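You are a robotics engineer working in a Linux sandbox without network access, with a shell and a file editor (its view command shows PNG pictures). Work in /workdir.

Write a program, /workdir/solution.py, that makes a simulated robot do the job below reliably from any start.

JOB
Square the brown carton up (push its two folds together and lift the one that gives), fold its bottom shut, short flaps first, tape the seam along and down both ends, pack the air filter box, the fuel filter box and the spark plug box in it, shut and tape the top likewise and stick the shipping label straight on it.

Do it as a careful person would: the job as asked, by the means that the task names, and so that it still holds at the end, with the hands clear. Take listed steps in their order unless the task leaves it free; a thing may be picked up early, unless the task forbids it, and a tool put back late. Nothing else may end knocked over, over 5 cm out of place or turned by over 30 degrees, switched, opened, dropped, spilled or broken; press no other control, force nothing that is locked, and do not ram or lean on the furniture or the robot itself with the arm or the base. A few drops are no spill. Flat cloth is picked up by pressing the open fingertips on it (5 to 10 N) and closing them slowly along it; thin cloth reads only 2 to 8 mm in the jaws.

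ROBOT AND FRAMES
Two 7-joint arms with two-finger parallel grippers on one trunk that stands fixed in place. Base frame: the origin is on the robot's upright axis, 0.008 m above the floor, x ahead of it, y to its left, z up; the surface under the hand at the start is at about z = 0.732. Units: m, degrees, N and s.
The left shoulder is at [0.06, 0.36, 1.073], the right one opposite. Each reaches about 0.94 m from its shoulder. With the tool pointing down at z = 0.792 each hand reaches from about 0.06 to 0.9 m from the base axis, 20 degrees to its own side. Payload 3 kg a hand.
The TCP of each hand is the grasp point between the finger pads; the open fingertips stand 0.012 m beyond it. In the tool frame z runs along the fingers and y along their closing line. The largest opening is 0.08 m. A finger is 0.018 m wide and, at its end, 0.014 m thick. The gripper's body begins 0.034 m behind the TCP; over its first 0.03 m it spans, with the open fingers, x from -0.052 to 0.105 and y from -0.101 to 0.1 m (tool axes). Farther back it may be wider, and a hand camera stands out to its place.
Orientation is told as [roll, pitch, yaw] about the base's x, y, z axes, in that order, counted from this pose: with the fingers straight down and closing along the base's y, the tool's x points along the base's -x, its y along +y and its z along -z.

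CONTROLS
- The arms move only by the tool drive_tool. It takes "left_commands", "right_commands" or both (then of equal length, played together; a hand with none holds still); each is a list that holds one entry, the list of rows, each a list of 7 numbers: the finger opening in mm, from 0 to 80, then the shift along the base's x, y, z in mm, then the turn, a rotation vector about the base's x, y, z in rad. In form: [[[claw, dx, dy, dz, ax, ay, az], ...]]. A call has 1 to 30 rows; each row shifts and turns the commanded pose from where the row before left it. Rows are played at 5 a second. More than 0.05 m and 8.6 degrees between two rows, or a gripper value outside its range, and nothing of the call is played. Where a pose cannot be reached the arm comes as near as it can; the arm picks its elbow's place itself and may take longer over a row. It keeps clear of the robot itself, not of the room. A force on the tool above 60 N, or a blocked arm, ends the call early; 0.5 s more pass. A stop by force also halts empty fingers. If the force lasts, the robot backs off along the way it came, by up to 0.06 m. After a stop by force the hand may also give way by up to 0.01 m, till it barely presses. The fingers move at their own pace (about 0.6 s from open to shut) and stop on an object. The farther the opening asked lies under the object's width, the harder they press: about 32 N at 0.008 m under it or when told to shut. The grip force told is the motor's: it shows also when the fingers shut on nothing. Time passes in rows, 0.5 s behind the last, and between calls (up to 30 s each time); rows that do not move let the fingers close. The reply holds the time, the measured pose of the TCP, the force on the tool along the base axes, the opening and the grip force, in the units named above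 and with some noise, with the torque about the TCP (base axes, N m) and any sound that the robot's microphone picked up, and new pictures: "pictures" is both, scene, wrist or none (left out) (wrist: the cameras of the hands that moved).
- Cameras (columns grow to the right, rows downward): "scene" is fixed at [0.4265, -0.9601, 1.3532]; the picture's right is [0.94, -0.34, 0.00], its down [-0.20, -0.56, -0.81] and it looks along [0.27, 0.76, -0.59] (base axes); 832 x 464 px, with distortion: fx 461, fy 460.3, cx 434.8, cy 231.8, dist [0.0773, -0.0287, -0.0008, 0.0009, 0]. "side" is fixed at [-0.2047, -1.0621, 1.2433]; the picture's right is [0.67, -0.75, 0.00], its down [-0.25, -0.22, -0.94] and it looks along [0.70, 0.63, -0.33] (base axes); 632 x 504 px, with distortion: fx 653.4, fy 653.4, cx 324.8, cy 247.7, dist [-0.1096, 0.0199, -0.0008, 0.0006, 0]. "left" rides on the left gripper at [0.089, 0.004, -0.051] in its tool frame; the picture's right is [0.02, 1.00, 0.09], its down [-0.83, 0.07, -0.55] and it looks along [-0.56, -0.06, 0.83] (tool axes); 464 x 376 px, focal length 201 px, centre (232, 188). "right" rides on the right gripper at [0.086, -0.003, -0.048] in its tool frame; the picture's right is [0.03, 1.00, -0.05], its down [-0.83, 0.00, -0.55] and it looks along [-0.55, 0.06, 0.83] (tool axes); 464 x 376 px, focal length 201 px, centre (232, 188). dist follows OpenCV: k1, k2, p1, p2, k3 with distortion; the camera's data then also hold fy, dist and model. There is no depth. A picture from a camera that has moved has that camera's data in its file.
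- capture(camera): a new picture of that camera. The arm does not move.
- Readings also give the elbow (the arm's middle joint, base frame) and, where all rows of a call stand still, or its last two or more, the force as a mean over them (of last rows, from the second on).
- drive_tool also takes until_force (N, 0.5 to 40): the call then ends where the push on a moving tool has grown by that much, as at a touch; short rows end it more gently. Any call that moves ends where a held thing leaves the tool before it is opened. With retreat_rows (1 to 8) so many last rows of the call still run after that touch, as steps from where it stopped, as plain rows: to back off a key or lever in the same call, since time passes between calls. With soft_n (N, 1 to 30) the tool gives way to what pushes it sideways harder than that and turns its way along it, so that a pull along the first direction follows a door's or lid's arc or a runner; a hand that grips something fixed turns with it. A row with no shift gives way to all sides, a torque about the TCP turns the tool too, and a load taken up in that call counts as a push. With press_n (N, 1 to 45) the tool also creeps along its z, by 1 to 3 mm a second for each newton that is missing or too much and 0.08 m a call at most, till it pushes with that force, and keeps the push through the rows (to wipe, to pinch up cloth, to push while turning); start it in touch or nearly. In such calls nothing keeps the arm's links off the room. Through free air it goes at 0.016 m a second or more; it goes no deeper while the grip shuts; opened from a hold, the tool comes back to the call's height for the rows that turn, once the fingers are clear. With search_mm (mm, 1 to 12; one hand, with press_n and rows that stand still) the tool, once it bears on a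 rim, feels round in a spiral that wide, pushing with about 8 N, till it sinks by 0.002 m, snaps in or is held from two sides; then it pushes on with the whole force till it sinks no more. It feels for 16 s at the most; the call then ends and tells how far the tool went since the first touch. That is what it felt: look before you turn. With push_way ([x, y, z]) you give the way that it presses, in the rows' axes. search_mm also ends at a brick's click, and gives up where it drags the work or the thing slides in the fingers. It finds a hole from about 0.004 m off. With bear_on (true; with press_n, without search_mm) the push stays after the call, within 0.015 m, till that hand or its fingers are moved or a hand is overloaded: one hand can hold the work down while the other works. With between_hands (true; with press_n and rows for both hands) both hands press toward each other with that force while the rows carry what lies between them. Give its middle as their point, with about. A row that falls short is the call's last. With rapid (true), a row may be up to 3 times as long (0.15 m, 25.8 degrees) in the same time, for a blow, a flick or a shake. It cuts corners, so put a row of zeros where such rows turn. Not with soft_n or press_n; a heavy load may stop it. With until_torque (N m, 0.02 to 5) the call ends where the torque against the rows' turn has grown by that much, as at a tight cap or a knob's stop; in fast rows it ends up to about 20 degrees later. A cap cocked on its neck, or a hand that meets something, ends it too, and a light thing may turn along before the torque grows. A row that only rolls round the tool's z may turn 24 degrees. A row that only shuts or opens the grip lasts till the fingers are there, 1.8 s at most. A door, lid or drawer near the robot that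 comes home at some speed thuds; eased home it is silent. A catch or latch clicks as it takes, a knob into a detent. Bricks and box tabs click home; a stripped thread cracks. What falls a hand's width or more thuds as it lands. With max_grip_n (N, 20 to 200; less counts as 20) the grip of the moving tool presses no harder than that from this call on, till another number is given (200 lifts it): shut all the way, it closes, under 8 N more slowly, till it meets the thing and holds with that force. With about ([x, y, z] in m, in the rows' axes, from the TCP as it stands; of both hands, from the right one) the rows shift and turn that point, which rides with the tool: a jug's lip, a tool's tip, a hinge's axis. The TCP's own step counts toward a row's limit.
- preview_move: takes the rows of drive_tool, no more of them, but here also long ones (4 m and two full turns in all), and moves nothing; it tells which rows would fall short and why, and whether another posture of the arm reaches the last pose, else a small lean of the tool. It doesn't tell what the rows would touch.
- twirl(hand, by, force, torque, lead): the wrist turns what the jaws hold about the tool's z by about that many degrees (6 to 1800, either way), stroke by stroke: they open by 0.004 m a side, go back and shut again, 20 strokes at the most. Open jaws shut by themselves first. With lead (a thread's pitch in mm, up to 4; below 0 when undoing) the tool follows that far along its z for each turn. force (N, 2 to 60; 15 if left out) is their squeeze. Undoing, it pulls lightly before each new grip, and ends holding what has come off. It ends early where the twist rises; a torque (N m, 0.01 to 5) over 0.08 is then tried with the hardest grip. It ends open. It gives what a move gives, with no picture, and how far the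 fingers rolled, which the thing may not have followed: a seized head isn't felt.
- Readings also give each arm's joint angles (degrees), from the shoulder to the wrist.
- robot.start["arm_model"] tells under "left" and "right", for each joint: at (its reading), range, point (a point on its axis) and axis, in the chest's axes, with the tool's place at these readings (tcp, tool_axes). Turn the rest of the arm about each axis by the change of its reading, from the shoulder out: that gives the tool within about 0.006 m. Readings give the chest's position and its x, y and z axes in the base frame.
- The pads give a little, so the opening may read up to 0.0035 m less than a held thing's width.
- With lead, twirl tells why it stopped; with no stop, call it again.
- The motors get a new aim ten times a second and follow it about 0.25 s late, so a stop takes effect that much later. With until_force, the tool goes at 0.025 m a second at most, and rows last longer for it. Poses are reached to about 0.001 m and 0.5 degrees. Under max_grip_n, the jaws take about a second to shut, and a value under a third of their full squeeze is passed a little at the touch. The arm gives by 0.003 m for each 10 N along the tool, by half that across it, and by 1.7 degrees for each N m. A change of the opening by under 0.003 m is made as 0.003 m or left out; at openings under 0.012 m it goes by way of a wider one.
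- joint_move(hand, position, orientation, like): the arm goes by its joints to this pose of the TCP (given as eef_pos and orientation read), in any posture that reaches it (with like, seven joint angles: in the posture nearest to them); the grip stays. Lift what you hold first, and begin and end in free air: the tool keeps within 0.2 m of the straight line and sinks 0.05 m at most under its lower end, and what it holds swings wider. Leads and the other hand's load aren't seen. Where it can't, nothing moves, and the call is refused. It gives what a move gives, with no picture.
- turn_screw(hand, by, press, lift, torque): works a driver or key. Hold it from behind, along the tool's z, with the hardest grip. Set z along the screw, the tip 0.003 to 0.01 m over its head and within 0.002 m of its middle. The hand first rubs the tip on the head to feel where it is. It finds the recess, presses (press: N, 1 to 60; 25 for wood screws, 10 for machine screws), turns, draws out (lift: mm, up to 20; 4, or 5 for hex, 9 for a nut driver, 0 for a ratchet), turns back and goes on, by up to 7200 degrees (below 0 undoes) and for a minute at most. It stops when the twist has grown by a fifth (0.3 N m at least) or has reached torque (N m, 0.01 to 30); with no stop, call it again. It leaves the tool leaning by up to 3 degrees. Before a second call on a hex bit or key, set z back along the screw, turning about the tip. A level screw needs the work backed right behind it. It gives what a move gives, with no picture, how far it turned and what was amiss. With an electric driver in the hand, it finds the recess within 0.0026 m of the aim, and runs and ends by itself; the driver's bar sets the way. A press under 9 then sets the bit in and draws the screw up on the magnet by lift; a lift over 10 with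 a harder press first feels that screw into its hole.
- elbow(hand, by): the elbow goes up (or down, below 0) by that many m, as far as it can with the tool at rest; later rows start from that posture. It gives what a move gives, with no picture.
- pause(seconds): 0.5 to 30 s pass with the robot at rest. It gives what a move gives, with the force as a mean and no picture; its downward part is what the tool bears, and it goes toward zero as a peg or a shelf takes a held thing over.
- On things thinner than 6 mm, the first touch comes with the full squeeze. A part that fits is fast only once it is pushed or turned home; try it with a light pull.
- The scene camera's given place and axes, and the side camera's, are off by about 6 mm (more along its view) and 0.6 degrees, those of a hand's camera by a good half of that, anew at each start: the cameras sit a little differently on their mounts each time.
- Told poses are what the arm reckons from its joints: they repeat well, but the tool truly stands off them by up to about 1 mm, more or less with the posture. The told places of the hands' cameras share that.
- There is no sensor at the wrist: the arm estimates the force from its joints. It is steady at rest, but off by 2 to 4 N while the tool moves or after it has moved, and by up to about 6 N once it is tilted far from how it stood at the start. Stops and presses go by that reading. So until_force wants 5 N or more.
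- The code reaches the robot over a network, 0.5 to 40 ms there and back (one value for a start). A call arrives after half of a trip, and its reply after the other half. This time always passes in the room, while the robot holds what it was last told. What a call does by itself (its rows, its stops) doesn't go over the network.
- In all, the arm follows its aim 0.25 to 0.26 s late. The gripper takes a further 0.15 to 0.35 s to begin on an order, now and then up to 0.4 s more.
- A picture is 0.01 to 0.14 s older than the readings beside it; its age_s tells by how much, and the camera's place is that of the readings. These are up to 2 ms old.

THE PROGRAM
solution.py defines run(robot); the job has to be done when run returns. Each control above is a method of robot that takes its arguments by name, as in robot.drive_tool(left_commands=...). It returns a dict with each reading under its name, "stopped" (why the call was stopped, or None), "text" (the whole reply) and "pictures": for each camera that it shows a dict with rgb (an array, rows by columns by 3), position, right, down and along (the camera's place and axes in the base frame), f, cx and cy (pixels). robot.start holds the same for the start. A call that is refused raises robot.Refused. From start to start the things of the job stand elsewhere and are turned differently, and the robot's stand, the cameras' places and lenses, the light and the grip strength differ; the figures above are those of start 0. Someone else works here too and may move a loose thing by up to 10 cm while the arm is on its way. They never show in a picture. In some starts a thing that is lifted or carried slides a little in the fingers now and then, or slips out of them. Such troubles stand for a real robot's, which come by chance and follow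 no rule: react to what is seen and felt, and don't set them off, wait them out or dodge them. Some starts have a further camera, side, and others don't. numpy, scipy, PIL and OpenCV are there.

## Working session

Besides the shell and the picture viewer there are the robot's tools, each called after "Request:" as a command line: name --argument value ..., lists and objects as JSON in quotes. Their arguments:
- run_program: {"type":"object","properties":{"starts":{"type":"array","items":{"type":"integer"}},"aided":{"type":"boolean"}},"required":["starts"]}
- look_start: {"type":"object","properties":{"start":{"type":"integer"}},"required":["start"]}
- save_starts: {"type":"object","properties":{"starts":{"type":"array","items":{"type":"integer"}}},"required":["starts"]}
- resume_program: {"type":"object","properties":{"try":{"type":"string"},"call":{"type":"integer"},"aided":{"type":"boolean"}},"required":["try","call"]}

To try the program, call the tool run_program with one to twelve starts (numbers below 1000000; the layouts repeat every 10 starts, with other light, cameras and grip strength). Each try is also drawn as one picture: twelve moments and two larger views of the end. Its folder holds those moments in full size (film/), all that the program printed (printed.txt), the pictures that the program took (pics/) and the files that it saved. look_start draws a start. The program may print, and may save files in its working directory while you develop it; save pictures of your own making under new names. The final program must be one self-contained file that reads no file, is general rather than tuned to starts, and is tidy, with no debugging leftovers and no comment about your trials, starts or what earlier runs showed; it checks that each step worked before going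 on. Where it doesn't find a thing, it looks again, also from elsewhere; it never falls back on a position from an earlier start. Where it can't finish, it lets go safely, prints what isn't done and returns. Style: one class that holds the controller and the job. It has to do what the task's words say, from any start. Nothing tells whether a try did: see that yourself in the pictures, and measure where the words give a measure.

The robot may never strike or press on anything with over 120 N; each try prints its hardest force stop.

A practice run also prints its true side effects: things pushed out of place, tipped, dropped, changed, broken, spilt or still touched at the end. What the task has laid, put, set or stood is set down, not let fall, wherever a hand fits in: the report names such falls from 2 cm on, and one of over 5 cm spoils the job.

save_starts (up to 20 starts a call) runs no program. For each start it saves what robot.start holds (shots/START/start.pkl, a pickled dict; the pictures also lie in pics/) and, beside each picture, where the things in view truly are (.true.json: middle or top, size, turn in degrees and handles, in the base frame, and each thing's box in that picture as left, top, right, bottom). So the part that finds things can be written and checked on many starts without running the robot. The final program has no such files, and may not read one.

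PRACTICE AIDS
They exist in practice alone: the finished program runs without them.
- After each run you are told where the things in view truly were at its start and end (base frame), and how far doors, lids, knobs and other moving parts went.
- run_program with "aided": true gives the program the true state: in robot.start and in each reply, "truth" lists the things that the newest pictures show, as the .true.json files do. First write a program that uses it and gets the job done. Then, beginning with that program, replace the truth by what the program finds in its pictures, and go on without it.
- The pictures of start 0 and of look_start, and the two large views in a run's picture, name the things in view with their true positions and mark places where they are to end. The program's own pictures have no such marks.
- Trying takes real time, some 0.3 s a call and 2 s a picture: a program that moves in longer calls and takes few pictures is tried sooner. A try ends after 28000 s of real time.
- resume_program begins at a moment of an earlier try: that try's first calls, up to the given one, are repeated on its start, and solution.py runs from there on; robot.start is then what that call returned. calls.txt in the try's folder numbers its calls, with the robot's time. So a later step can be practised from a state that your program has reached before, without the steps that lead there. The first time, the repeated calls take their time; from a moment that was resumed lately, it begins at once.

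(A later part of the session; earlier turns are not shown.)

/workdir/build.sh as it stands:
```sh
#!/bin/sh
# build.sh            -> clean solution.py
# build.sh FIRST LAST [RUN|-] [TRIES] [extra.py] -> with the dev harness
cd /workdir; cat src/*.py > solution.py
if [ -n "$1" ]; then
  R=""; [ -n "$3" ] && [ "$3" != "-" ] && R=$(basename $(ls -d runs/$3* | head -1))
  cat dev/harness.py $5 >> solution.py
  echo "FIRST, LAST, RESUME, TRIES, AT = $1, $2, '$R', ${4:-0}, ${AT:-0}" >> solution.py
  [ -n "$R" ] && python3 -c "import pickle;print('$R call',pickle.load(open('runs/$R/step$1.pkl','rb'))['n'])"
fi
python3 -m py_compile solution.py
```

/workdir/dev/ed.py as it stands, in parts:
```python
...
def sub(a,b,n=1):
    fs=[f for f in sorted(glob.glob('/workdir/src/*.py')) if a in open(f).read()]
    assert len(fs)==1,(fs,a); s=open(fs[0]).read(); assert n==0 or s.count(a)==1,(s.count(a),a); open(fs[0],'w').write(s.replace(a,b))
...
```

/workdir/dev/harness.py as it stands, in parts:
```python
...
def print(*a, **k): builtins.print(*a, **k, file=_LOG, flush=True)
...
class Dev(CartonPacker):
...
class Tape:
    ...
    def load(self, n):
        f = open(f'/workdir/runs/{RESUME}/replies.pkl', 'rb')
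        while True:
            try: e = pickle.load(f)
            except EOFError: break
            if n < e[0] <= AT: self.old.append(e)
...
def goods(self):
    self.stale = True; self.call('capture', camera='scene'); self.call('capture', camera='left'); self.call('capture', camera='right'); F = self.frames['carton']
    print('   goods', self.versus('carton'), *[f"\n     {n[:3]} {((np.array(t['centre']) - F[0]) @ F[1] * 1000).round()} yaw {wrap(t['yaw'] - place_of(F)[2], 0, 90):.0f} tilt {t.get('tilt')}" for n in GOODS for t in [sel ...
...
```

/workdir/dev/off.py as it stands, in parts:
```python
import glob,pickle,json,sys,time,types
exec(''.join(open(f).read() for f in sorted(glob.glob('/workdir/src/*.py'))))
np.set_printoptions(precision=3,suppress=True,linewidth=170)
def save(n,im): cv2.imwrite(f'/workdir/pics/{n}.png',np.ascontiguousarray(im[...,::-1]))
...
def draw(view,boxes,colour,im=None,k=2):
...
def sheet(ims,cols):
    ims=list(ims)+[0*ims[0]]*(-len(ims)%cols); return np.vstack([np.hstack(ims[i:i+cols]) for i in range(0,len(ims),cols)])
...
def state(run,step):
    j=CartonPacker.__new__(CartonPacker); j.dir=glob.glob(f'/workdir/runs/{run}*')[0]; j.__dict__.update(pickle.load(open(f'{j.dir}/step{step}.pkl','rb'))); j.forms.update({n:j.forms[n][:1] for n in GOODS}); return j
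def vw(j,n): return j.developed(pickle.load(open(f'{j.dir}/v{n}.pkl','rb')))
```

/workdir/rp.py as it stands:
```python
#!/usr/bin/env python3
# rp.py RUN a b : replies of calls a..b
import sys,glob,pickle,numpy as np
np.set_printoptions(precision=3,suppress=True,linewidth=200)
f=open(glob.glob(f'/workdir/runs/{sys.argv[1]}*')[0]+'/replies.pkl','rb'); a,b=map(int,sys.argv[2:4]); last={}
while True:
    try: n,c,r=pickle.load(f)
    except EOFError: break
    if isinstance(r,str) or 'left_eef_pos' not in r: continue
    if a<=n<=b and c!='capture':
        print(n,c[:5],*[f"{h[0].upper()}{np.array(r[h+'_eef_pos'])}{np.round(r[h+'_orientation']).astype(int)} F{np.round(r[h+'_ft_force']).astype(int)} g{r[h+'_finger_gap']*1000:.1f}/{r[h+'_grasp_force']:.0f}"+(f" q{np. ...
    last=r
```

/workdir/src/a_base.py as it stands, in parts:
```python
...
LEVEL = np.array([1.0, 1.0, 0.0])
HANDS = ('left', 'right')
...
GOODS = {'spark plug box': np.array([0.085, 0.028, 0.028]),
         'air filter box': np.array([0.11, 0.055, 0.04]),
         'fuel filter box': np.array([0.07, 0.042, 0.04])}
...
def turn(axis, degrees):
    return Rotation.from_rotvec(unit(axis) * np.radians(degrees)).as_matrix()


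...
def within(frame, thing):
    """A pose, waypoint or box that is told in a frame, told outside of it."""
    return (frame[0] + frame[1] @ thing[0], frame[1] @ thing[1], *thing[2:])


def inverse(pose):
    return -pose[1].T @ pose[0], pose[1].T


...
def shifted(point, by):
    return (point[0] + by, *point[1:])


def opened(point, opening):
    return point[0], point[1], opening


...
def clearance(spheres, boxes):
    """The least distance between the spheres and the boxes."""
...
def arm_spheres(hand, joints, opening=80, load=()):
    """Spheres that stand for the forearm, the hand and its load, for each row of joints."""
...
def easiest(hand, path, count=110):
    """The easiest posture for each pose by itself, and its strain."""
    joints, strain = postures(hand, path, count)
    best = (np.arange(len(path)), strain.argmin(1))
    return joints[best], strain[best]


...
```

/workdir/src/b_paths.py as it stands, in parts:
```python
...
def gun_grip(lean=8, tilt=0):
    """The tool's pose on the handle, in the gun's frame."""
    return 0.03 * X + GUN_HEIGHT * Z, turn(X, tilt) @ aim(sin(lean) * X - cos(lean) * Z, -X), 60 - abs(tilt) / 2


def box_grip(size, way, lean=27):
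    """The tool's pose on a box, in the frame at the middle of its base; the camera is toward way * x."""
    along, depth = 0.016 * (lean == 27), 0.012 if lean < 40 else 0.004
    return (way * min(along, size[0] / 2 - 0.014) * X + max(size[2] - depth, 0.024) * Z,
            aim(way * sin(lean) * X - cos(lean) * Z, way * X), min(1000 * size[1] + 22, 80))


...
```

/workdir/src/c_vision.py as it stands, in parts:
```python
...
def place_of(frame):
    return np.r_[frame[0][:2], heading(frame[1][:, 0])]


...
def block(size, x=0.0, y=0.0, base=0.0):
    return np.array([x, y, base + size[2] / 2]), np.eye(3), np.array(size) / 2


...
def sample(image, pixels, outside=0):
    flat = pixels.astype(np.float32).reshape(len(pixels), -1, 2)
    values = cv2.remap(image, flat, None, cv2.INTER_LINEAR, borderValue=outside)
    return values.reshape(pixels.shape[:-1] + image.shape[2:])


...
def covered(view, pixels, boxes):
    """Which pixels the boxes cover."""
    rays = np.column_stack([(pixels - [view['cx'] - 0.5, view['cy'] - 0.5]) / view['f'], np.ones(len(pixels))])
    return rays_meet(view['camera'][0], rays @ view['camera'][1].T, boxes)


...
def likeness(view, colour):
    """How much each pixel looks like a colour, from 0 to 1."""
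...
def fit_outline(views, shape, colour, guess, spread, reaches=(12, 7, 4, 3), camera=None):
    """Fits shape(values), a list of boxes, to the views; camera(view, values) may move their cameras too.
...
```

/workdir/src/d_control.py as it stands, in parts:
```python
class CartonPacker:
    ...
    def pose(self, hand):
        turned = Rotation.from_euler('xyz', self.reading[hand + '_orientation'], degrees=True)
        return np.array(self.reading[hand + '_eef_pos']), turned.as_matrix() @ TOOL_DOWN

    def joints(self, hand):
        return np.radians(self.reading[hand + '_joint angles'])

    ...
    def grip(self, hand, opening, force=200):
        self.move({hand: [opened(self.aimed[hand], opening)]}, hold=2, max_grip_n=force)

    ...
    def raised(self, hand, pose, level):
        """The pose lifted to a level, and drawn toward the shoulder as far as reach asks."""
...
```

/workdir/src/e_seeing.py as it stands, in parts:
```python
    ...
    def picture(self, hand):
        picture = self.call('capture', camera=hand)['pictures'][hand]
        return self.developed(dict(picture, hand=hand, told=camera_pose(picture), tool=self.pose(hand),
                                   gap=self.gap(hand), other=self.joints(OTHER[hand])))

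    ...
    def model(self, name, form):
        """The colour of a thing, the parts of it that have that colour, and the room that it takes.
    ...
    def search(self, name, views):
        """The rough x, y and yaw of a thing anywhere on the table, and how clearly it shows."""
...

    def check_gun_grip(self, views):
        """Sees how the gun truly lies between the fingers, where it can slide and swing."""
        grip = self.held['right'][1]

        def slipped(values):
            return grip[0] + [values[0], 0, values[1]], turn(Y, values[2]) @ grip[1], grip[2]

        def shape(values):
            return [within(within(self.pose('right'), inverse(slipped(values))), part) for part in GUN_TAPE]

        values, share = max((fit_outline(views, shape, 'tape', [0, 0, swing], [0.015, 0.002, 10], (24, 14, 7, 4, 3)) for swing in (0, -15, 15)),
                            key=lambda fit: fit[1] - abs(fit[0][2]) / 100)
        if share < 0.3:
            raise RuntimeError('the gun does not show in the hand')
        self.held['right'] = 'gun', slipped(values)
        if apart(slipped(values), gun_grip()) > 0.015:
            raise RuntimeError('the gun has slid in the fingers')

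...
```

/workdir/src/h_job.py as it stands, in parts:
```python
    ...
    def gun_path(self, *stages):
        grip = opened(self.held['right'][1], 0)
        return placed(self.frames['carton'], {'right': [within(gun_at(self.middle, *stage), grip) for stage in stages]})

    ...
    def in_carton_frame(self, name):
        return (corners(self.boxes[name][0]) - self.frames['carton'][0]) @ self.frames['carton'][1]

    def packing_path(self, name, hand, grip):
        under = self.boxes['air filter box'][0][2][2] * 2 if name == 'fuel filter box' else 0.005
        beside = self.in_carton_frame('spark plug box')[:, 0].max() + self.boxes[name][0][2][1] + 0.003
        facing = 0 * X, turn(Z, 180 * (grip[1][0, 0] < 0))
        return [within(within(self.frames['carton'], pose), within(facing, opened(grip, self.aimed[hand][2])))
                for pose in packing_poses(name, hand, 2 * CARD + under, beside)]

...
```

```bash
cd /workdir && cat dev/ed.py; cat dev/p1.py; cat > /tmp/t1.py <<'E'
exec(open('dev/off.py').read())
for run in ('100_start37','100_start39','100_start35','100_start31','100_start38'):
    f=open(f'runs/{run}/replies.pkl','rb'); last=None; out=[]
    while True:
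        try: n,c,r=pickle.load(f)
        except EOFError: break
        if isinstance(r,str) or 'left_eef_pos' not in r or c=='capture': continue
        if last and last['right_grasp_force']>15 and abs(last['right_finger_gap']-0.022)<0.001 and last['right_eef_pos'][2]<0.78 and abs(r['right_eef_pos'][2]-last['right_eef_pos'][2]-0.024)<0.003:
            R=turn(Z,r['right_orientation'][2])
            out.append(np.r_[(np.array(r['right_ft_force'])-last['right_ft_force'])@R,(np.array(r['right_ft_torque'])-last['right_ft_torque'])@R, r['right_grasp_force']])
        last=r
    print(run,len(out),np.mean(out,0))
j=state('100_start37',9)
f=open(f'runs/100_start37/replies.pkl','rb')
while True:
    n,c,r=pickle.load(f)
    if n==245: break
j.reading=r; j.aimed={h:(*j.pose(h),80 if h=='left' else 0) for h in HANDS}; j.held={'right':('gun',gun_grip())}
path=j.gun_path((0.15, 0.075, 96), (0.15, -0.05, 96), (-0.05, 0, 40), (-0.122, -0.045, 40))['right']
print(easiest('right',path)[1], path[0][0])
for lv in j.table+np.arange(0.12,0.5,0.04):
    a,b=j.raised('right',j.aimed['right'],lv),j.raised('right',path[0],lv); print(round(lv,2),a[0],b[0],easiest('right',[a,b])[1])
E
python3 /tmp/t1.py; grep -h " grip v" runs/100_*/log.txt runs/097*/log.txt | cut -c1-80
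```

```text
import glob
def sub(a,b,n=1):
    fs=[f for f in sorted(glob.glob('/workdir/src/*.py')) if a in open(f).read()]
    assert len(fs)==1,(fs,a); s=open(fs[0]).read(); assert n==0 or s.count(a)==1,(s.count(a),a); open(fs[0],'w').write(s.replace(a,b))
def redef(name,text):
    """replace a function or method by new text ('' deletes it)"""
    import re
    for f in sorted(glob.glob('/workdir/src/*.py')):
        L=open(f).read().split('\n')
        for i,l in enumerate(L):
            m=re.match(r'( *)def '+name+r'\(',l)
            if m and len(m[1])<=4:
                k=i+1
                while k<len(L) and (not L[k].strip() or len(L[k])-len(L[k].lstrip())>len(m[1])): k+=1
                if text:
                    while not L[k-1].strip(): k-=1
                open(f,'w').write('\n'.join(L[:i]+(text.strip('\n').split('\n') if text else [])+L[k:])); return
    raise KeyError(name)
exec(open('/workdir/dev/off.py').read())
W=pickle.load(open('/workdir/dev/worlds.pkl','rb'))
def world(s):
    j=packer(s); w=W[s]; j.table=w['table']; j.table_edges=w['table_edges']
    for n,f in w['frames'].items():
        p=place_of(f)
        if n=='label': p[2]=wrap(p[2],0,180); n='feeder'
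        if n=='board' and p[0]<0.8: p[0]=1.0
        j.note(n,level_frame(*p,j.table),w.get("forms",{}).get(n))
    return j
def top(j,extra=()):
    im=np.full((300,560,3),255,np.uint8); px=lambda p:(int((0.55-p[1])*350),int((1.2-p[0])*350))
    for c in j.swept:
        h=c[2]-j.table-0.06
        if h<c[3]: cv2.circle(im,px(c),int(350*np.sqrt(c[3]**2-max(h,0)**2)),(225,225,225),-1)
    for n,o in j.table_edges: t=np.cross(Z,n); cv2.line(im,px(n*o-2*t),px(n*o+2*t),(0,0,255),1)
    def box(b,c): cv2.polylines(im,[cv2.convexHull(np.array([px(p) for p in corners(b)]))],True,c,1)
    for b in extra: box(b,(180,180,0))
    for n,B in j.boxes.items():
        for b in (B if n!='carton' else [within(j.frames[n],FLAT_CARTON)]): box(b,(0,0,0))
    box(within(j.squaring_place,FLAT_CARTON),(255,0,0)); box(within(j.work_place,block((LENGTH,WIDTH,0))),(0,160,0))
    return im
if __name__=='__main__':
    ims=[]
    for s in map(int,sys.argv[1:] or range(10)):
        j=world(s); t0=time.time(); j.choose_places(); t1=time.time()
        print(s,'work',np.round(place_of(j.work_place),3),round(j.burden(j.work_place,*closing_work())[0],2),'sq',np.round(np.subtract(place_of(j.squaring_place),place_of(j.frames['carton'])),3),round(j.burden(j.squaring_place,*squaring_work())[0],2),round(t1-t0),end=' | ')
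        old=[]
        for n in (*GOODS,'gun'):
            a=j.awkwardness(n,j.frames[n])
            if a>0.6:
                old+=j.boxes[n]; j.note(n,j.parking_place(n)); print(n[:3],round(a,1),'->',round(j.awkwardness(n,j.frames[n]),1),end=' ')
        print(round(time.time()-t1)); ims.append(top(j,old))
    save('o',sheet(ims,3))
100_start37 12 [ 0.13  -0.429 -5.2   -0.059  0.273 -0.185 42.925]
100_start39 12 [-0.064  0.52  -5.183 -0.121  0.258 -0.106 27.875]
100_start35 2 [-0.77   0.495 -4.65  -0.106  0.277 -0.095 62.15 ]
100_start31 2 [ 0.801  0.314 -4.8   -0.115  0.467 -0.04  21.7  ]
100_start38 2 [ 2.162 -1.052 -5.3    0.092  0.362 -0.04  58.95 ]
[  inf 0.251 0.008 0.034] [ 0.863 -0.033  1.189]
0.86 [ 0.85  -0.483  0.857] [ 0.863 -0.033  1.189] [0.001   inf]
0.9 [ 0.85  -0.483  0.897] [ 0.863 -0.033  1.189] [0.001   inf]
0.94 [ 0.85  -0.483  0.937] [ 0.863 -0.033  1.189] [ 0. inf]
0.98 [ 0.85  -0.483  0.977] [ 0.863 -0.033  1.189] [0.001   inf]
1.02 [ 0.85  -0.483  1.017] [ 0.863 -0.033  1.189] [0.084   inf]
1.06 [ 0.84  -0.481  1.057] [ 0.863 -0.033  1.189] [0.072   inf]
1.1 [ 0.83  -0.48   1.097] [ 0.863 -0.033  1.189] [0.122   inf]
1.14 [ 0.811 -0.477  1.137] [ 0.863 -0.033  1.189] [0.021   inf]
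1.18 [ 0.801 -0.475  1.177] [ 0.863 -0.033  1.189] [0.184   inf]
1.22 [ 0.781 -0.472  1.217] [ 0.844 -0.041  1.217] [0.195 0.161]
  [259] grip v[259] [0.88, 0.88, 0.89] [-1.5  0.   0.1] -3.7
  [478] grip v[478] [0.89, 0.89, 0.89] [-1.   0.   0.2] -3.7
  [224] grip v[224] [0.93, 0.92, 0.93] [ 1.   0.  -0.7] 0.1
  [273] grip v[273] [0.93, 0.93, 0.93] [ 4.3  0.  -0.9] 0.1
  [481] grip v[481] [0.88, 0.88, 0.88] [ 4.3  0.  -0.3] 0.6
  [259] grip v[259] [0.03, 0.79, 0.04] [-3.2  0.   1. ] -30.6
  [285] grip v[285] [0.89, 0.89, 0.03] [-2.   0.   1.4] -21.9
  [311] grip v[311] [0.03, 0.85, 0.03] [-1.8  0.   1.5] -26.4
  [337] grip v[337] [0.05, 0.87, 0.04] [-2.6  0.   1.8] -25.9
  [365] grip v[365] [0.03, 0.72, 0.03] [-3.1  0.   1. ] -32.7
  [391] grip v[391] [0.03, 0.69, 0.03] [-2.8  0.   1.1] -33.1
  [418] grip v[418] [0.03, 0.81, 0.05] [-2.4  0.   0.9] -28.7
  [444] grip v[444] [0.03, 0.7, 0.04] [-2.9  0.   1.1] -33.8
  [472] grip v[472] [0.04, 0.87, 0.04] [-2.7  0.   1.7] -24.9
  [498] grip v[498] [0.05, 0.88, 0.04] [-2.2  0.   1.7] -25.2
  [524] grip v[524] [0.03, 0.73, 0.04] [-3.4  0.   1. ] -32.6
  [551] grip v[551] [0.0, 0.76, 0.04] [-2.   0.   1.4] -31.5
  [322] grip v[322] [0.94, 0.94, 0.94] [ 2.3  0.  -0.4] -0.5
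  [381] grip v[381] [0.95, 0.96, 0.95] [ 2.6  0.  -0.7] -0.5
  [481] grip v[481] [0.6, 0.47, 0.47] [ 3.6  0.  -5.5] 1.8
  [508] grip v[508] [0.67, 0.67, 0.59] [-1.9  0.  -4.4] -1.2
  [534] grip v[534] [0.67, 0.47, 0.61] [ 5.   0.  -6.2] 1.4
  [592] grip v[592] [0.94, 0.94, 0.91] [ 2.   0.  -0.1] -0.2
  [302] grip v[302] [0.78, 0.78, 0.8] [0.9 0.  0.5] 0.1
  [400] grip v[400] [0.27, 0.2, 0.27] [0. 0. 0.] 0.0
  [427] grip v[427] [0.27, 0.2, 0.2] [0. 0. 0.] 0.0
  [454] grip v[454] [0.33, 0.2, 0.2] [ 0.3  0.  -0.5] -0.2
  [479] grip v[479] [0.7, 0.73, 0.6] [-2.1  0.  10.1] -2.1
  [502] grip v[502] [0.61, 0.0, 0.44] [-7.9  0.  -2.9] -4.1
  [556] grip v[556] [0.82, 0.83, 0.84] [1.7 0.  0.2] 0.5
  [254] grip v[254] [0.79, 0.81, 0.78] [1.4 0.  0.6] -0.5
  [351] grip v[351] [0.33, 0.4, 0.4] [-0.3  0.   3.6] 3.7
  [440] grip v[440] [0.7, 0.65, 0.7] [0.3 0.  5.8] 0.3
  [240] grip v[240] [0.91, 0.91, 0.91] [-0.4  0.   0.4] 0.1
  [339] grip v[339] [0.93, 0.8, 0.6] [-0.1  0.   2.8] 0.1
  [366] grip v[366] [1.0, 0.73, 1.0] [-1.7  0.   1.7] -0.1
  [394] grip v[394] [0.93, 0.83, 0.73] [1.2 0.  2. ] 1.5
  [450] grip v[450] [0.84, 0.84, 0.84] [1.8 0.  0.4] 0.0
```

```bash
cd /workdir && for R in runs/0[6-9]* runs/1*; do [ -f $R/log.txt ] || continue; grep -q "^STEP 0" $R/log.txt || continue; last=$(grep "^STEP" $R/log.txt | tail -1 | cut -d' ' -f2); [ $last -lt 9 ] && continue; echo -n "$(basename $R | sed 's/_start/:/') ->$last"; awk '/^STEP/{s=$2} /left the tool/{printf " slip@%s", s}' $R/log.txt; echo -n "; "; done; echo
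cat > dev/x1.py <<'E'
_mv = Dev.move
def move(self, paths, **k):
    if self.n >= 330 and len(paths.get('left', ())) > 2:
        for p in paths['left']:
            self.picture('left'); self.goods(); _mv(self, {'left': [p]}, **k)
        self.picture('left'); self.goods(); raise SystemError
    return _mv(self, paths, **k)
Dev.move = move
E
AT=330 ./build.sh 12 12 100_start34 1 dev/x1.py
```

```text
064:23 ->21; 064:25 ->21; 076:31 ->18; 076:32 ->12; 083:28 ->21; 083:29 ->22; 084:24 ->22; 084:27 ->22 slip@14; 084:31 ->20; 097:20 ->22; 097:32 ->22; 097:33 ->14 slip@13 slip@13 slip@14; 097:36 ->22; 100:31 ->22; 100:34 ->12; 100:35 ->9 slip@9; 100:37 ->9; 100:38 ->22 slip@1; 100:39 ->9; 
100_start34 call 308
```

Request:
resume_program --try "100_start34" --call 330 --aided true

```text
start 34: the program ran to its end; ended at 741 s after 29 calls; force stops 0; side effects: spark plug box was let fall 3 cm into its place; picture: runs/101_start34/film.png
truly, at the start (base frame, m): brown carton middle [0.715, -0.127, 0.746], turned -93.0 degrees; air filter box middle [0.621, 0.074, 0.764], turned 13.0 degrees; brown carton inside top [0.671, -0.124, 0.823], turned -93.0 degrees; fuel filter box middle [0.771, 0.091, 0.764], turned -116.0 degrees; spark plug box middle [0.753, 0.312, 0.758], turned -92.0 degrees; shipping label middle [0.873, 0.174, 0.82], turned -87.0 degrees; brown carton back bottom flap middle [0.619, -0.272, 0.755], turned to 0.0 degrees (shut 90.0, open 0.0); brown carton front bottom flap middle [0.627, -0.122, 0.746], turned to 0.0 degrees (shut 90.0, open 0.0); brown carton back wall middle [0.707, -0.277, 0.755], turned to 178.0 degrees (shut 90.0, open 0.0); brown carton right bottom flap middle [0.621, -0.307, 0.749], turned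 to -0.0 degrees (shut 90.0, open 0.0); brown carton left bottom flap middle [0.633, -0.087, 0.753], turned to 0.0 degrees (shut 90.0, open 0.0); brown carton left wall middle [0.717, -0.092, 0.753], turned to 2.0 degrees (shut 90.0, open 0.0); brown carton back top flap middle [0.796, -0.281, 0.755], turned to 0.0 degrees (shut 90.0, open 0.0); brown carton front top flap middle [0.804, -0.132, 0.746], turned to 0.0 degrees (shut 90.0, open 0.0); brown carton left top flap middle [0.802, -0.096, 0.753], turned to 0.0 degrees (shut 90.0, open 0.0)
truly, at the end (base frame, m): brown carton middle [0.641, -0.093, 0.797], turned 168.0 degrees; air filter box middle [0.585, 0.335, 0.764], turned 13.0 degrees; brown carton inside top [0.658, -0.018, 0.752], turned 168.0 degrees; fuel filter box middle [0.828, 0.335, 0.764], turned -116.0 degrees; spark plug box middle [0.651, -0.078, 0.766], turned -15.0 degrees; shipping label middle [0.873, 0.174, 0.82], turned -87.0 degrees; brown carton front bottom flap middle [0.65, -0.056, 0.747], turned to 90.3 degrees (shut 90.0, open 0.0); brown carton back wall middle [0.67, 0.058, 0.797], turned to 91.7 degrees (shut 90.0, open 0.0); brown carton back bottom flap middle [0.662, 0.02, 0.747], turned to 90.3 degrees (shut 90.0, open 0.0); brown carton front top flap middle [0.635, -0.123, 0.871], turned to -51.5 degrees (shut 90.0, open 0.0); brown carton left bottom flap middle [0.728, -0.035, 0.75], turned to 90.0 degrees (shut 90.0, open 0.0); brown carton right bottom flap middle [0.584, -0.001, 0.75], turned to 90.0 degrees (shut 90.0, open 0.0); brown carton left wall middle [0.765, -0.042, 0.797], turned to 88.3 degrees (shut 90.0, open 0.0); brown carton right wall middle [0.547, 0.006, 0.797], turned to 88.3 degrees (shut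 90.0, open 0.0); brown carton left top flap middle [0.765, -0.042, 0.882], turned to -0.0 degrees (shut 90.0, open 0.0); brown carton right top flap middle [0.547, 0.006, 0.882], turned to 0.0 degrees (shut 90.0, open 0.0)
truly, parts that move: brown carton back bottom flap turns from 90 (shut) to 0 (open) degrees: 0 at the start, -88.1 to 90.4 on the way, 90.3 at the end; brown carton front bottom flap turns from 90 (shut) to 0 (open) degrees: 0 at the start, -87.6 to 90.5 on the way, 90.3 at the end; brown carton back wall turns from 90 (shut) to 0 (open) degrees: 178 at the start, 45.5 to 178 on the way, 91.7 at the end; brown carton right bottom flap turns from 90 (shut) to 0 (open) degrees: -0 at the start, -0 to 148.6 on the way, 90 at the end; brown carton left bottom flap turns from 90 (shut) to 0 (open) degrees: 0 at the start, 0 to 154.3 on the way, 90 at the end; brown carton left wall turns from 90 (shut) to 0 (open) degrees: 2 at the start, 2 to 134.5 on the way, 88.3 at the end; brown carton back top flap turns from 90 (shut) to 0 (open) degrees: 0 at the start, -87.2 to 2.6 on the way, -51.2 at the end; brown carton front top flap turns from 90 (shut) to 0 (open) degrees: 0 at the start, -87.7 to 1.4 on the way, -51.5 at the end
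```

```bash
cd /workdir && grep -v "air\|fue" runs/101_start34/log.txt | tail -16 | cut -c1-150; cat > /tmp/t.py <<'E'
exec(open('dev/off.py').read())
fs=sorted(glob.glob('runs/101_start34/v3[3-9]*.pkl'))
ims=[pickle.load(open('runs/101_start34/v327.pkl','rb'))['rgb']]+[pickle.load(open(f,'rb'))['rgb'] for f in fs]
save('o',cv2.resize(sheet(ims[:8],4),None,fx=0.7,fy=0.7))
E
python3 /tmp/t.py
```

```text
     spa [  6. -64.  21.] yaw -4 tilt 0 
   goods true th 88.3 at [-0.9 -4.5 52.1] yaw -1.3 tilt 0.0 flaps [-52, None, -51, 0] 
     spa [  6. -64.  21.] yaw -4 tilt 0 
   goods true th 88.3 at [-0.9 -4.5 52.1] yaw -1.3 tilt 0.0 flaps [-52, None, -51, 0] 
     spa [  6. -64.  21.] yaw -4 tilt 0 
   goods true th 88.3 at [-0.9 -4.5 52. ] yaw -1.3 tilt 0.0 flaps [-52, 0, None, 0] 
     spa [  6. -64.  21.] yaw -4 tilt 0 
  File "solution.py", line 1413, in attempt
    return step(*arguments)
  File "solution.py", line 1747, in pack
    self.move({hand: [opened(shifted(point, 0.025 * Z), self.aimed[hand][2]) for point in path[:0:-1]]}, step=0.01, swing=4)
    ~~~~~~~~~^^^^^^^^^^^^^^^^^^^^^^^^^^^^^^^^^^^^^^^^^^^^^^^^^^^^^^^^^^^^^^^^^^^^^^^^^^^^^^^^^^^^^^^^^^^^^^^^^^^^^^^^^^^^^^^
  File "solution.py", line 2025, in move
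    self.picture('left'); self.goods(); raise SystemError
                                        ^^^^^^^^^^^^^^^^^
SystemError
```

View /workdir/pics/o.png

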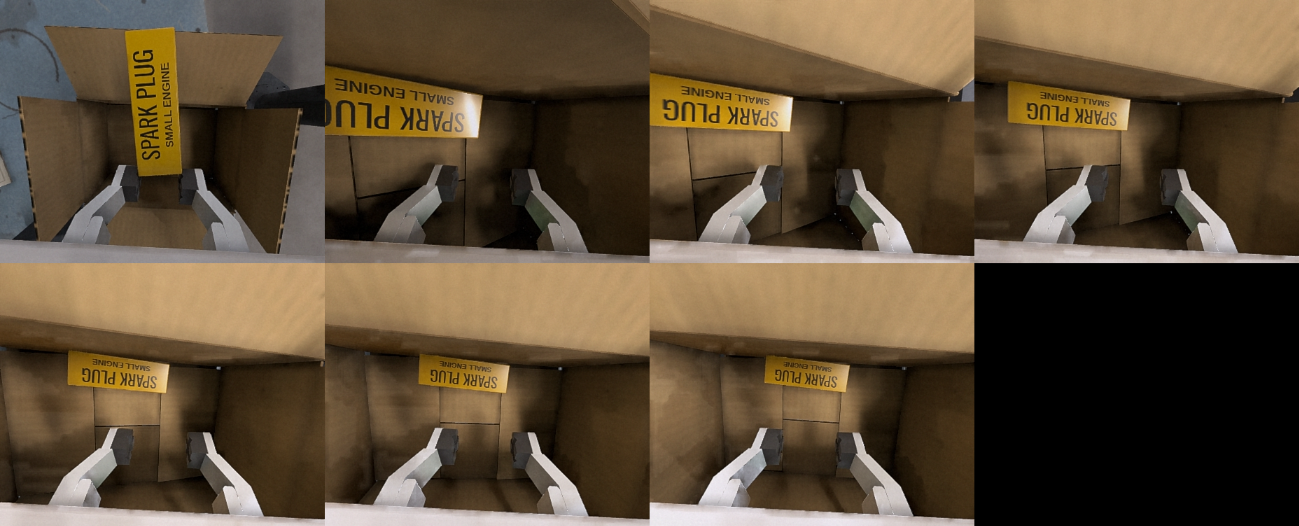

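```bash
cd /workdir && cat > dev/ih.py <<'E'
exec(open('dev/off.py').read())
import re
def replies(d):
    f=open(d+'/replies.pkl','rb'); R={}
    while True:
        try: n,c,r=pickle.load(f); R[n]=r
        except EOFError: return R
cases=[]
for d in sorted(glob.glob('runs/100*')+glob.glob('runs/097*')):
    step=None; R=None; L=open(d+'/log.txt').read().splitlines()
    for i,l in enumerate(L):
        if l.startswith('STEP'): step=int(l.split()[1])
        if step in (12,13,14) and 'release' in l:
            prev=[x for x in L[max(i-3,0):i] if 'carton v[' in x]
            if not prev: continue
            n=int(re.search(r'v\[(\d+)',prev[-1])[1]); j=state(d[5:],step); name=list(GOODS)[step-12]
            R=R or replies(d); v=vw(j,n); t=[x for x in R[n]['truth'] if x['name']==name]
            if not t: continue
            j.forms[name]=[float(l.split()[3])/1000/GOODS[name][1]]
            cases.append((d[5:],name,j,v,t[0]))
pickle.dump([(a,b,j.forms[b],v,t) for a,b,j,v,t in cases],open('dev/inhand.pkl','wb'))
E
python3 dev/ih.py; cat > /tmp/t.py <<'E'
exec(open('dev/off.py').read())
ims=[]
for run,name,form,v,t in pickle.load(open('dev/inhand.pkl','rb')):
    size=GOODS[name]*form[0]; grip=box_grip(size,1); box=block(size)
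    def slipped(q): return grip[0]+[q[0],0,q[1]],turn(Y,q[2])@grip[1]
    def shape(q): return [within(within(v['tool'],inverse(slipped(q))),box)]
    F=within(v['tool'],inverse(grip)); true=(np.array(t['centre'])-shape([0,0,0])[0][0])@F[1]
    fits=[fit_outline([v],shape,name,[x,0,0],[0.015,0.001,2],(24,14,7,4,3)) for x in (0,-0.025,0.025)]
    print(run,name[:3],'true',(-true*1000).round(1),t.get('tilt'),'fit',*[f'{(q*[1000,1000,1]).round(1)} {s:.2f}' for q,s in fits])
    ims.append(draw(v,shape([0,0,0]),None,k=1))
save('o',cv2.resize(sheet(ims,6),None,fx=0.5,fy=0.5))
E
python3 /tmp/t.py
```

```text
097_start20 spa true [ 0.1  0.1 -0.6] 0 fit [0.1 0.  0. ] 0.27 [-25.  -0.   0.] 0.05 [34.7 -0.  -0.1] 0.07
097_start20 air true [1.5 0.3 8.5] 0 fit [-2.   0.1  0.2] 0.64 [-25.   0.   0.] 0.00 [27.9 -0.  -0. ] 0.13
097_start20 fue true [-0.7 -0.   8.7] 0 fit [-5.   0.1  0.1] 0.67 [-25.   0.   0.] 0.00 [26.3 -0.  -0. ] 0.13
097_start32 spa true [ 0.6 -0.4 -1.3] 0 fit [ 0.2 -0.  -0. ] 0.27 [-25.   0.   0.] 0.00 [28.8 -0.  -0. ] 0.07
097_start32 air true [ 1.5 -0.3  8.7] 0 fit [-1.5 -0.  -0.2] 0.38 [-25.   0.  -0.] 0.00 [21.9  0.   0. ] 0.13
097_start32 fue true [ 0.2 -1.2 25.1] 0 fit [-6.8 -0.  -0.1] 0.65 [-25.   0.  -0.] 0.00 [28.7 -0.  -0. ] 0.07
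097_start33 spa true [-1.  -0.   0.3] 0 fit [-2.3  0.   0. ] 0.40 [-25.    0.   -0.1] 0.05 [30.7 -0.  -0. ] 0.13
097_start33 air true [ 0.9 -0.5  8.5] 0 fit [-2.1  0.1 -1. ] 0.63 [-25.    0.1  -0.3] 0.10 [25.7 -0.  -0. ] 0.13
097_start36 spa true [-0.2  0.5  0.8] 0 fit [-0.5  0.   0. ] 0.93 [-25.  -0.   0.] 0.10 [25.  0.  0.] 0.00
097_start36 air true [-0.1  0.1 10.1] 0 fit [-2.   0.1  0.5] 0.71 [-25.   0.   0.] 0.00 [28. -0. -0.] 0.07
097_start36 fue true [ 0.6 -0.2  8.6] 1 fit [-2.4  0.   0. ] 0.47 [-25.   0.   0.] 0.00 [26.9 -0.  -0. ] 0.07
100_start31 spa true [1.6 0.5 0.4] 0 fit [0.5 0.  0.1] 0.80 [-25.   0.  -0.] 0.05 [28.4 -0.  -0. ] 0.07
100_start31 air true [ 2.  -0.1  1.5] 0 fit [ 0. -0.  0.] 0.41 [-25.   0.  -0.] 0.00 [29. -0. -0.] 0.13
100_start31 fue true [ 2.  -0.   1.4] 0 fit [ 0.4 -0.  -0. ] 0.67 [-25.   0.   0.] 0.00 [34.1 -0.  -0.1] 0.13
100_start34 spa true [-66.9  -4.9   0.4] 0 fit [-0.8  0.   0. ] 0.33 [-15.8   0.   -0. ] 0.11 [7.2 0.  0.1] 0.13
100_start38 spa true [0.2 0.1 0.6] 0 fit [-1.1  0.1  0.1] 0.93 [-26.7   0.   -0. ] 0.15 [29.7 -0.  -0. ] 0.07
100_start38 air true [0.9 0.1 1. ] 0 fit [0.3 0.  0.2] 0.83 [-25.  -0.   0.] 0.05 [29.5 -0.  -0. ] 0.07
100_start38 fue true [-2.4 -0.1 -0. ] 0 fit [-0.7 -0.   0. ] 0.67 [-25.   0.   0.] 0.00 [36.1 -0.  -0.1] 0.13
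```

View /workdir/pics/o.png

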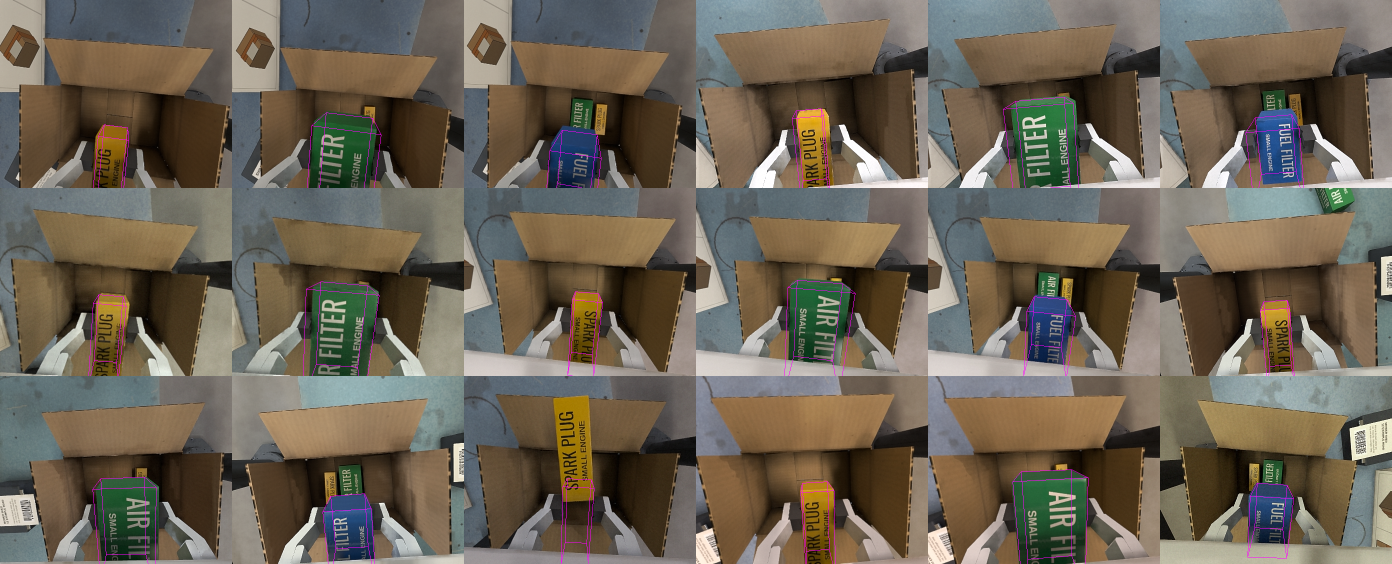

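```bash
cd /workdir && cat >> dev/off.py <<'E'
def replies(run):
    f=open(glob.glob(f'/workdir/runs/{run}*')[0]+'/replies.pkl','rb'); R={}
    while True:
        try: n,c,r=pickle.load(f); R[n]=r
        except EOFError: return R
E
cat > /tmp/t.py <<'E'
exec(open('dev/off.py').read())
R=replies('100_start34')
for n in range(312,328):
    print(n,[t['centre'] for t in R[n].get('truth',()) if 'spark' in t['name']],end='; ')
E
python3 /tmp/t.py; echo; for r in 100_start31 100_start38; do awk '/^STEP 12/{p=1} /^STEP 15/{p=0} p' runs/$r/log.txt | grep -A1 release | cut -c1-150; for n in $(awk '/^STEP 12/{p=1} /^STEP 15/{p=0} p' runs/$r/log.txt | grep release | tr -d '[]' | awk '{print $1}'); do ./rp.py $r $((n-1)) $n | tail -1 | cut -c1-150; done; done
```

```text
312 [[0.753, 0.312, 0.758]]; 313 [[0.753, 0.312, 0.758]]; 314 [[0.753, 0.312, 0.758]]; 315 [[0.76, 0.255, 0.758]]; 316 [[0.761, 0.246, 0.758]]; 317 [[0.757, 0.245, 0.758]]; 318 [[0.755, 0.244, 0.758]]; 319 [[0.755, 0.244, 0.758]]; 320 [[0.755, 0.244, 0.758]]; 321 [[0.755, 0.244, 0.758]]; 322 [[0.756, 0.244, 0.758]]; 323 [[0.755, 0.244, 0.783]]; 324 [[0.755, 0.244, 0.783]]; 325 [[0.755, 0.244, 0.973]]; 326 [[0.649, -0.077, 0.938]]; 327 [[0.649, -0.077, 0.938]]; 
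  [366] release spa 25.7 gap 25.8 F 1.4
  [370] spark  v[370] [0.78, 0.75, 0.4] [   0.602   -0.119 -101.193] [0.92] true at [-0.9  0.5 12.4] yaw 1.2 scale 0.929 tilt 0
--
  [394] release air 50.6 gap 50.5 F 3.8
  [398] air fi v[398] [0.82] [  0.65   -0.122 -98.421] [0.92] true at [ 1.5  1.  14.4] yaw 0.4 scale 0.927 tilt 0
--
  [424] release fue 38.4 gap 38.6 F 4.1
  [428] fuel f v[428] [1.0] [ 0.654 -0.127 81.82 ] [0.91] true at [-1.9  0.3 14.5] yaw 0.2 scale 0.929 tilt 0
366 drive R[ 0.617 -0.103  0.784][ -31   24 -112] F[ 4 -1 -2] g25.8/1 
394 drive L[ 0.65  -0.142  0.79 ][ 2 27 82] F[ 0 -1  1] g50.5/4 stopped in row 18 (left hand): the force on the to
424 drive R[ 0.656 -0.111  0.812][ -2  27 -99] F[ 2  0 -2] g38.6/4 
  [376] release spa 26.7 gap 26.8 F 5.4
  [380] spark  v[380] [0.69, 0.69, 0.24] [   0.595   -0.072 -104.101] [0.96] true at [ 1.6 -0.2 13.1] yaw -0.9 scale 0.965 tilt 0
--
  [401] release air 52.6 gap 52.8 F 4.7
  [405] air fi v[405] [0.94] [   0.646   -0.086 -106.938] [0.96] true at [ 2.5 -0.7 15.1] yaw -0.1 scale 0.964 tilt 0
--
  [428] release fue 39.8 gap 40.3 F 5.1
  [432] fuel f v[432] [1.0] [   0.648   -0.089 -106.987] [0.95] true at [-0.5  0.2 15.9] yaw -0.0 scale 0.957 tilt 0
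376 drive L[ 0.601 -0.093  0.783][31 24 86] F[ 2  2 -2] g26.8/5 
401 drive L[ 0.642 -0.105  0.791][ 2 27 74] F[1 2 1] g52.8/5 stopped in row 18 (left hand): the force on the to
428 drive R[ 0.653 -0.075  0.814][  -2   27 -108] F[ 1  0 -2] g40.3/5 
```

```bash
cd /workdir && cat > /tmp/t.py <<'E'
exec(open('dev/off.py').read())
for run,n in (('100_start31',394),('100_start38',401)):
    j=state(run,13); name='air filter box'; grip=box_grip(GOODS[name]*j.forms[name][0],1); j.aimed['left']=opened(j.aimed['left'],52)
    p=j.packing_path(name,'left',grip)[-1]; R=replies(run); j.reading=R[n]; F=j.frames['carton']
    print(place_of(F),'goal',within(inverse(F),p)[0],'got',within(inverse(F),j.pose('left'))[0], 'spark',j.in_carton_frame('spark plug box').max(0)); print(R[n]['stopped'])
    S=arm_spheres('left',j.joints('left')[None],52)[0]
    print([(i,round(clearance(s,j.boxes['carton']),3)) for i,s in enumerate(S) if clearance(s,j.boxes['carton'])<0.012],[(i,round(clearance(s,j.boxes['spark plug box']),3)) for i,s in enumerate(S) if clearance(s,j.boxes['spark plug box'])<0.012])
E
python3 /tmp/t.py
```

```text
[ 0.651 -0.124 -8.603] goal [ 0.004 -0.016  0.037] got [ 0.002 -0.017  0.046] spark [-0.035  0.038  0.032]
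stopped in row 18 (left hand): the force on the tool changed by as much as was asked; the commanded pose now lies on the row's line, as far along as the tool got
[(0, np.float64(0.01)), (1, np.float64(-0.001)), (6, np.float64(0.001)), (7, np.float64(-0.0)), (14, np.float64(0.009)), (15, np.float64(0.011)), (16, np.float64(0.008))] [(25, np.float64(0.005))]
[  0.641  -0.088 -17.171] goal [ 0.004 -0.016  0.038] got [ 0.006 -0.016  0.047] spark [-0.034  0.043  0.034]
stopped in row 18 (left hand): the force on the tool changed by as much as was asked; the commanded pose now lies on the row's line, as far along as the tool got
[(1, np.float64(-0.001)), (6, np.float64(-0.004)), (7, np.float64(-0.005)), (16, np.float64(0.006))] [(25, np.float64(0.006))]
```

```bash
cd /workdir && cat > /tmp/e.py <<'E'
exec(open('dev/ed.py').read())
sub('''    def check_gun_grip(self, views):''','''    def has_moved(self, name, view):
        """Whether a thing between the open fingers shows better some way along its length than where it was."""
        colour, parts, _ = self.model(name, self.forms[name])
        pixels = np.argwhere(view['free'])[::11, ::-1]
        votes = sample(cv2.morphologyEx(likeness(view, colour), cv2.MORPH_CLOSE, np.ones((9, 9), np.uint8)), pixels) - 0.5
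        return abs(max(np.arange(-0.1, 0.101, 0.004), key=lambda x: votes @ covered(
            view, pixels, [within(self.frames[name], shifted(part, x * X)) for part in parts]))) > 0.01

    def check_gun_grip(self, views):''')
E
python3 /tmp/e.py; cat > /tmp/t.py <<'E'
exec(open('dev/off.py').read().replace("sorted(glob.glob('/workdir/src/*.py'))))","sorted(glob.glob('/workdir/src/*.py'))).replace('return abs(max(np.arange(-0.1','return (max(np.arange(-0.1').replace('for part in parts]))) > 0.01','for part in parts])))'))"))
for run,name,form,v,t in pickle.load(open('dev/inhand.pkl','rb')):
    size=GOODS[name]*form[0]; j=state(run,12); j.forms[name]=form
    F=within(v['tool'],inverse(box_grip(size,1))); j.frames[name]=(F[0]*LEVEL+(t['centre'][2]-size[2]/2)*Z,F[1]); t0=time.time()
    print(run[-2:],name[:3],round(j.has_moved(name,v)*1000),end=' | ')
print(time.time()-t0)
E
python3 /tmp/t.py
```

```text
20 spa 0 | 20 air 0 | 20 fue 0 | 32 spa 0 | 32 air 0 | 32 fue 0 | 33 spa 4 | 33 air 0 | 36 spa 0 | 36 air 0 | 36 fue 0 | 31 spa 0 | 31 air 0 | 31 fue 0 | 34 spa 68 | 38 spa 0 | 38 air 0 | 38 fue 0 | 0.051889657974243164
```

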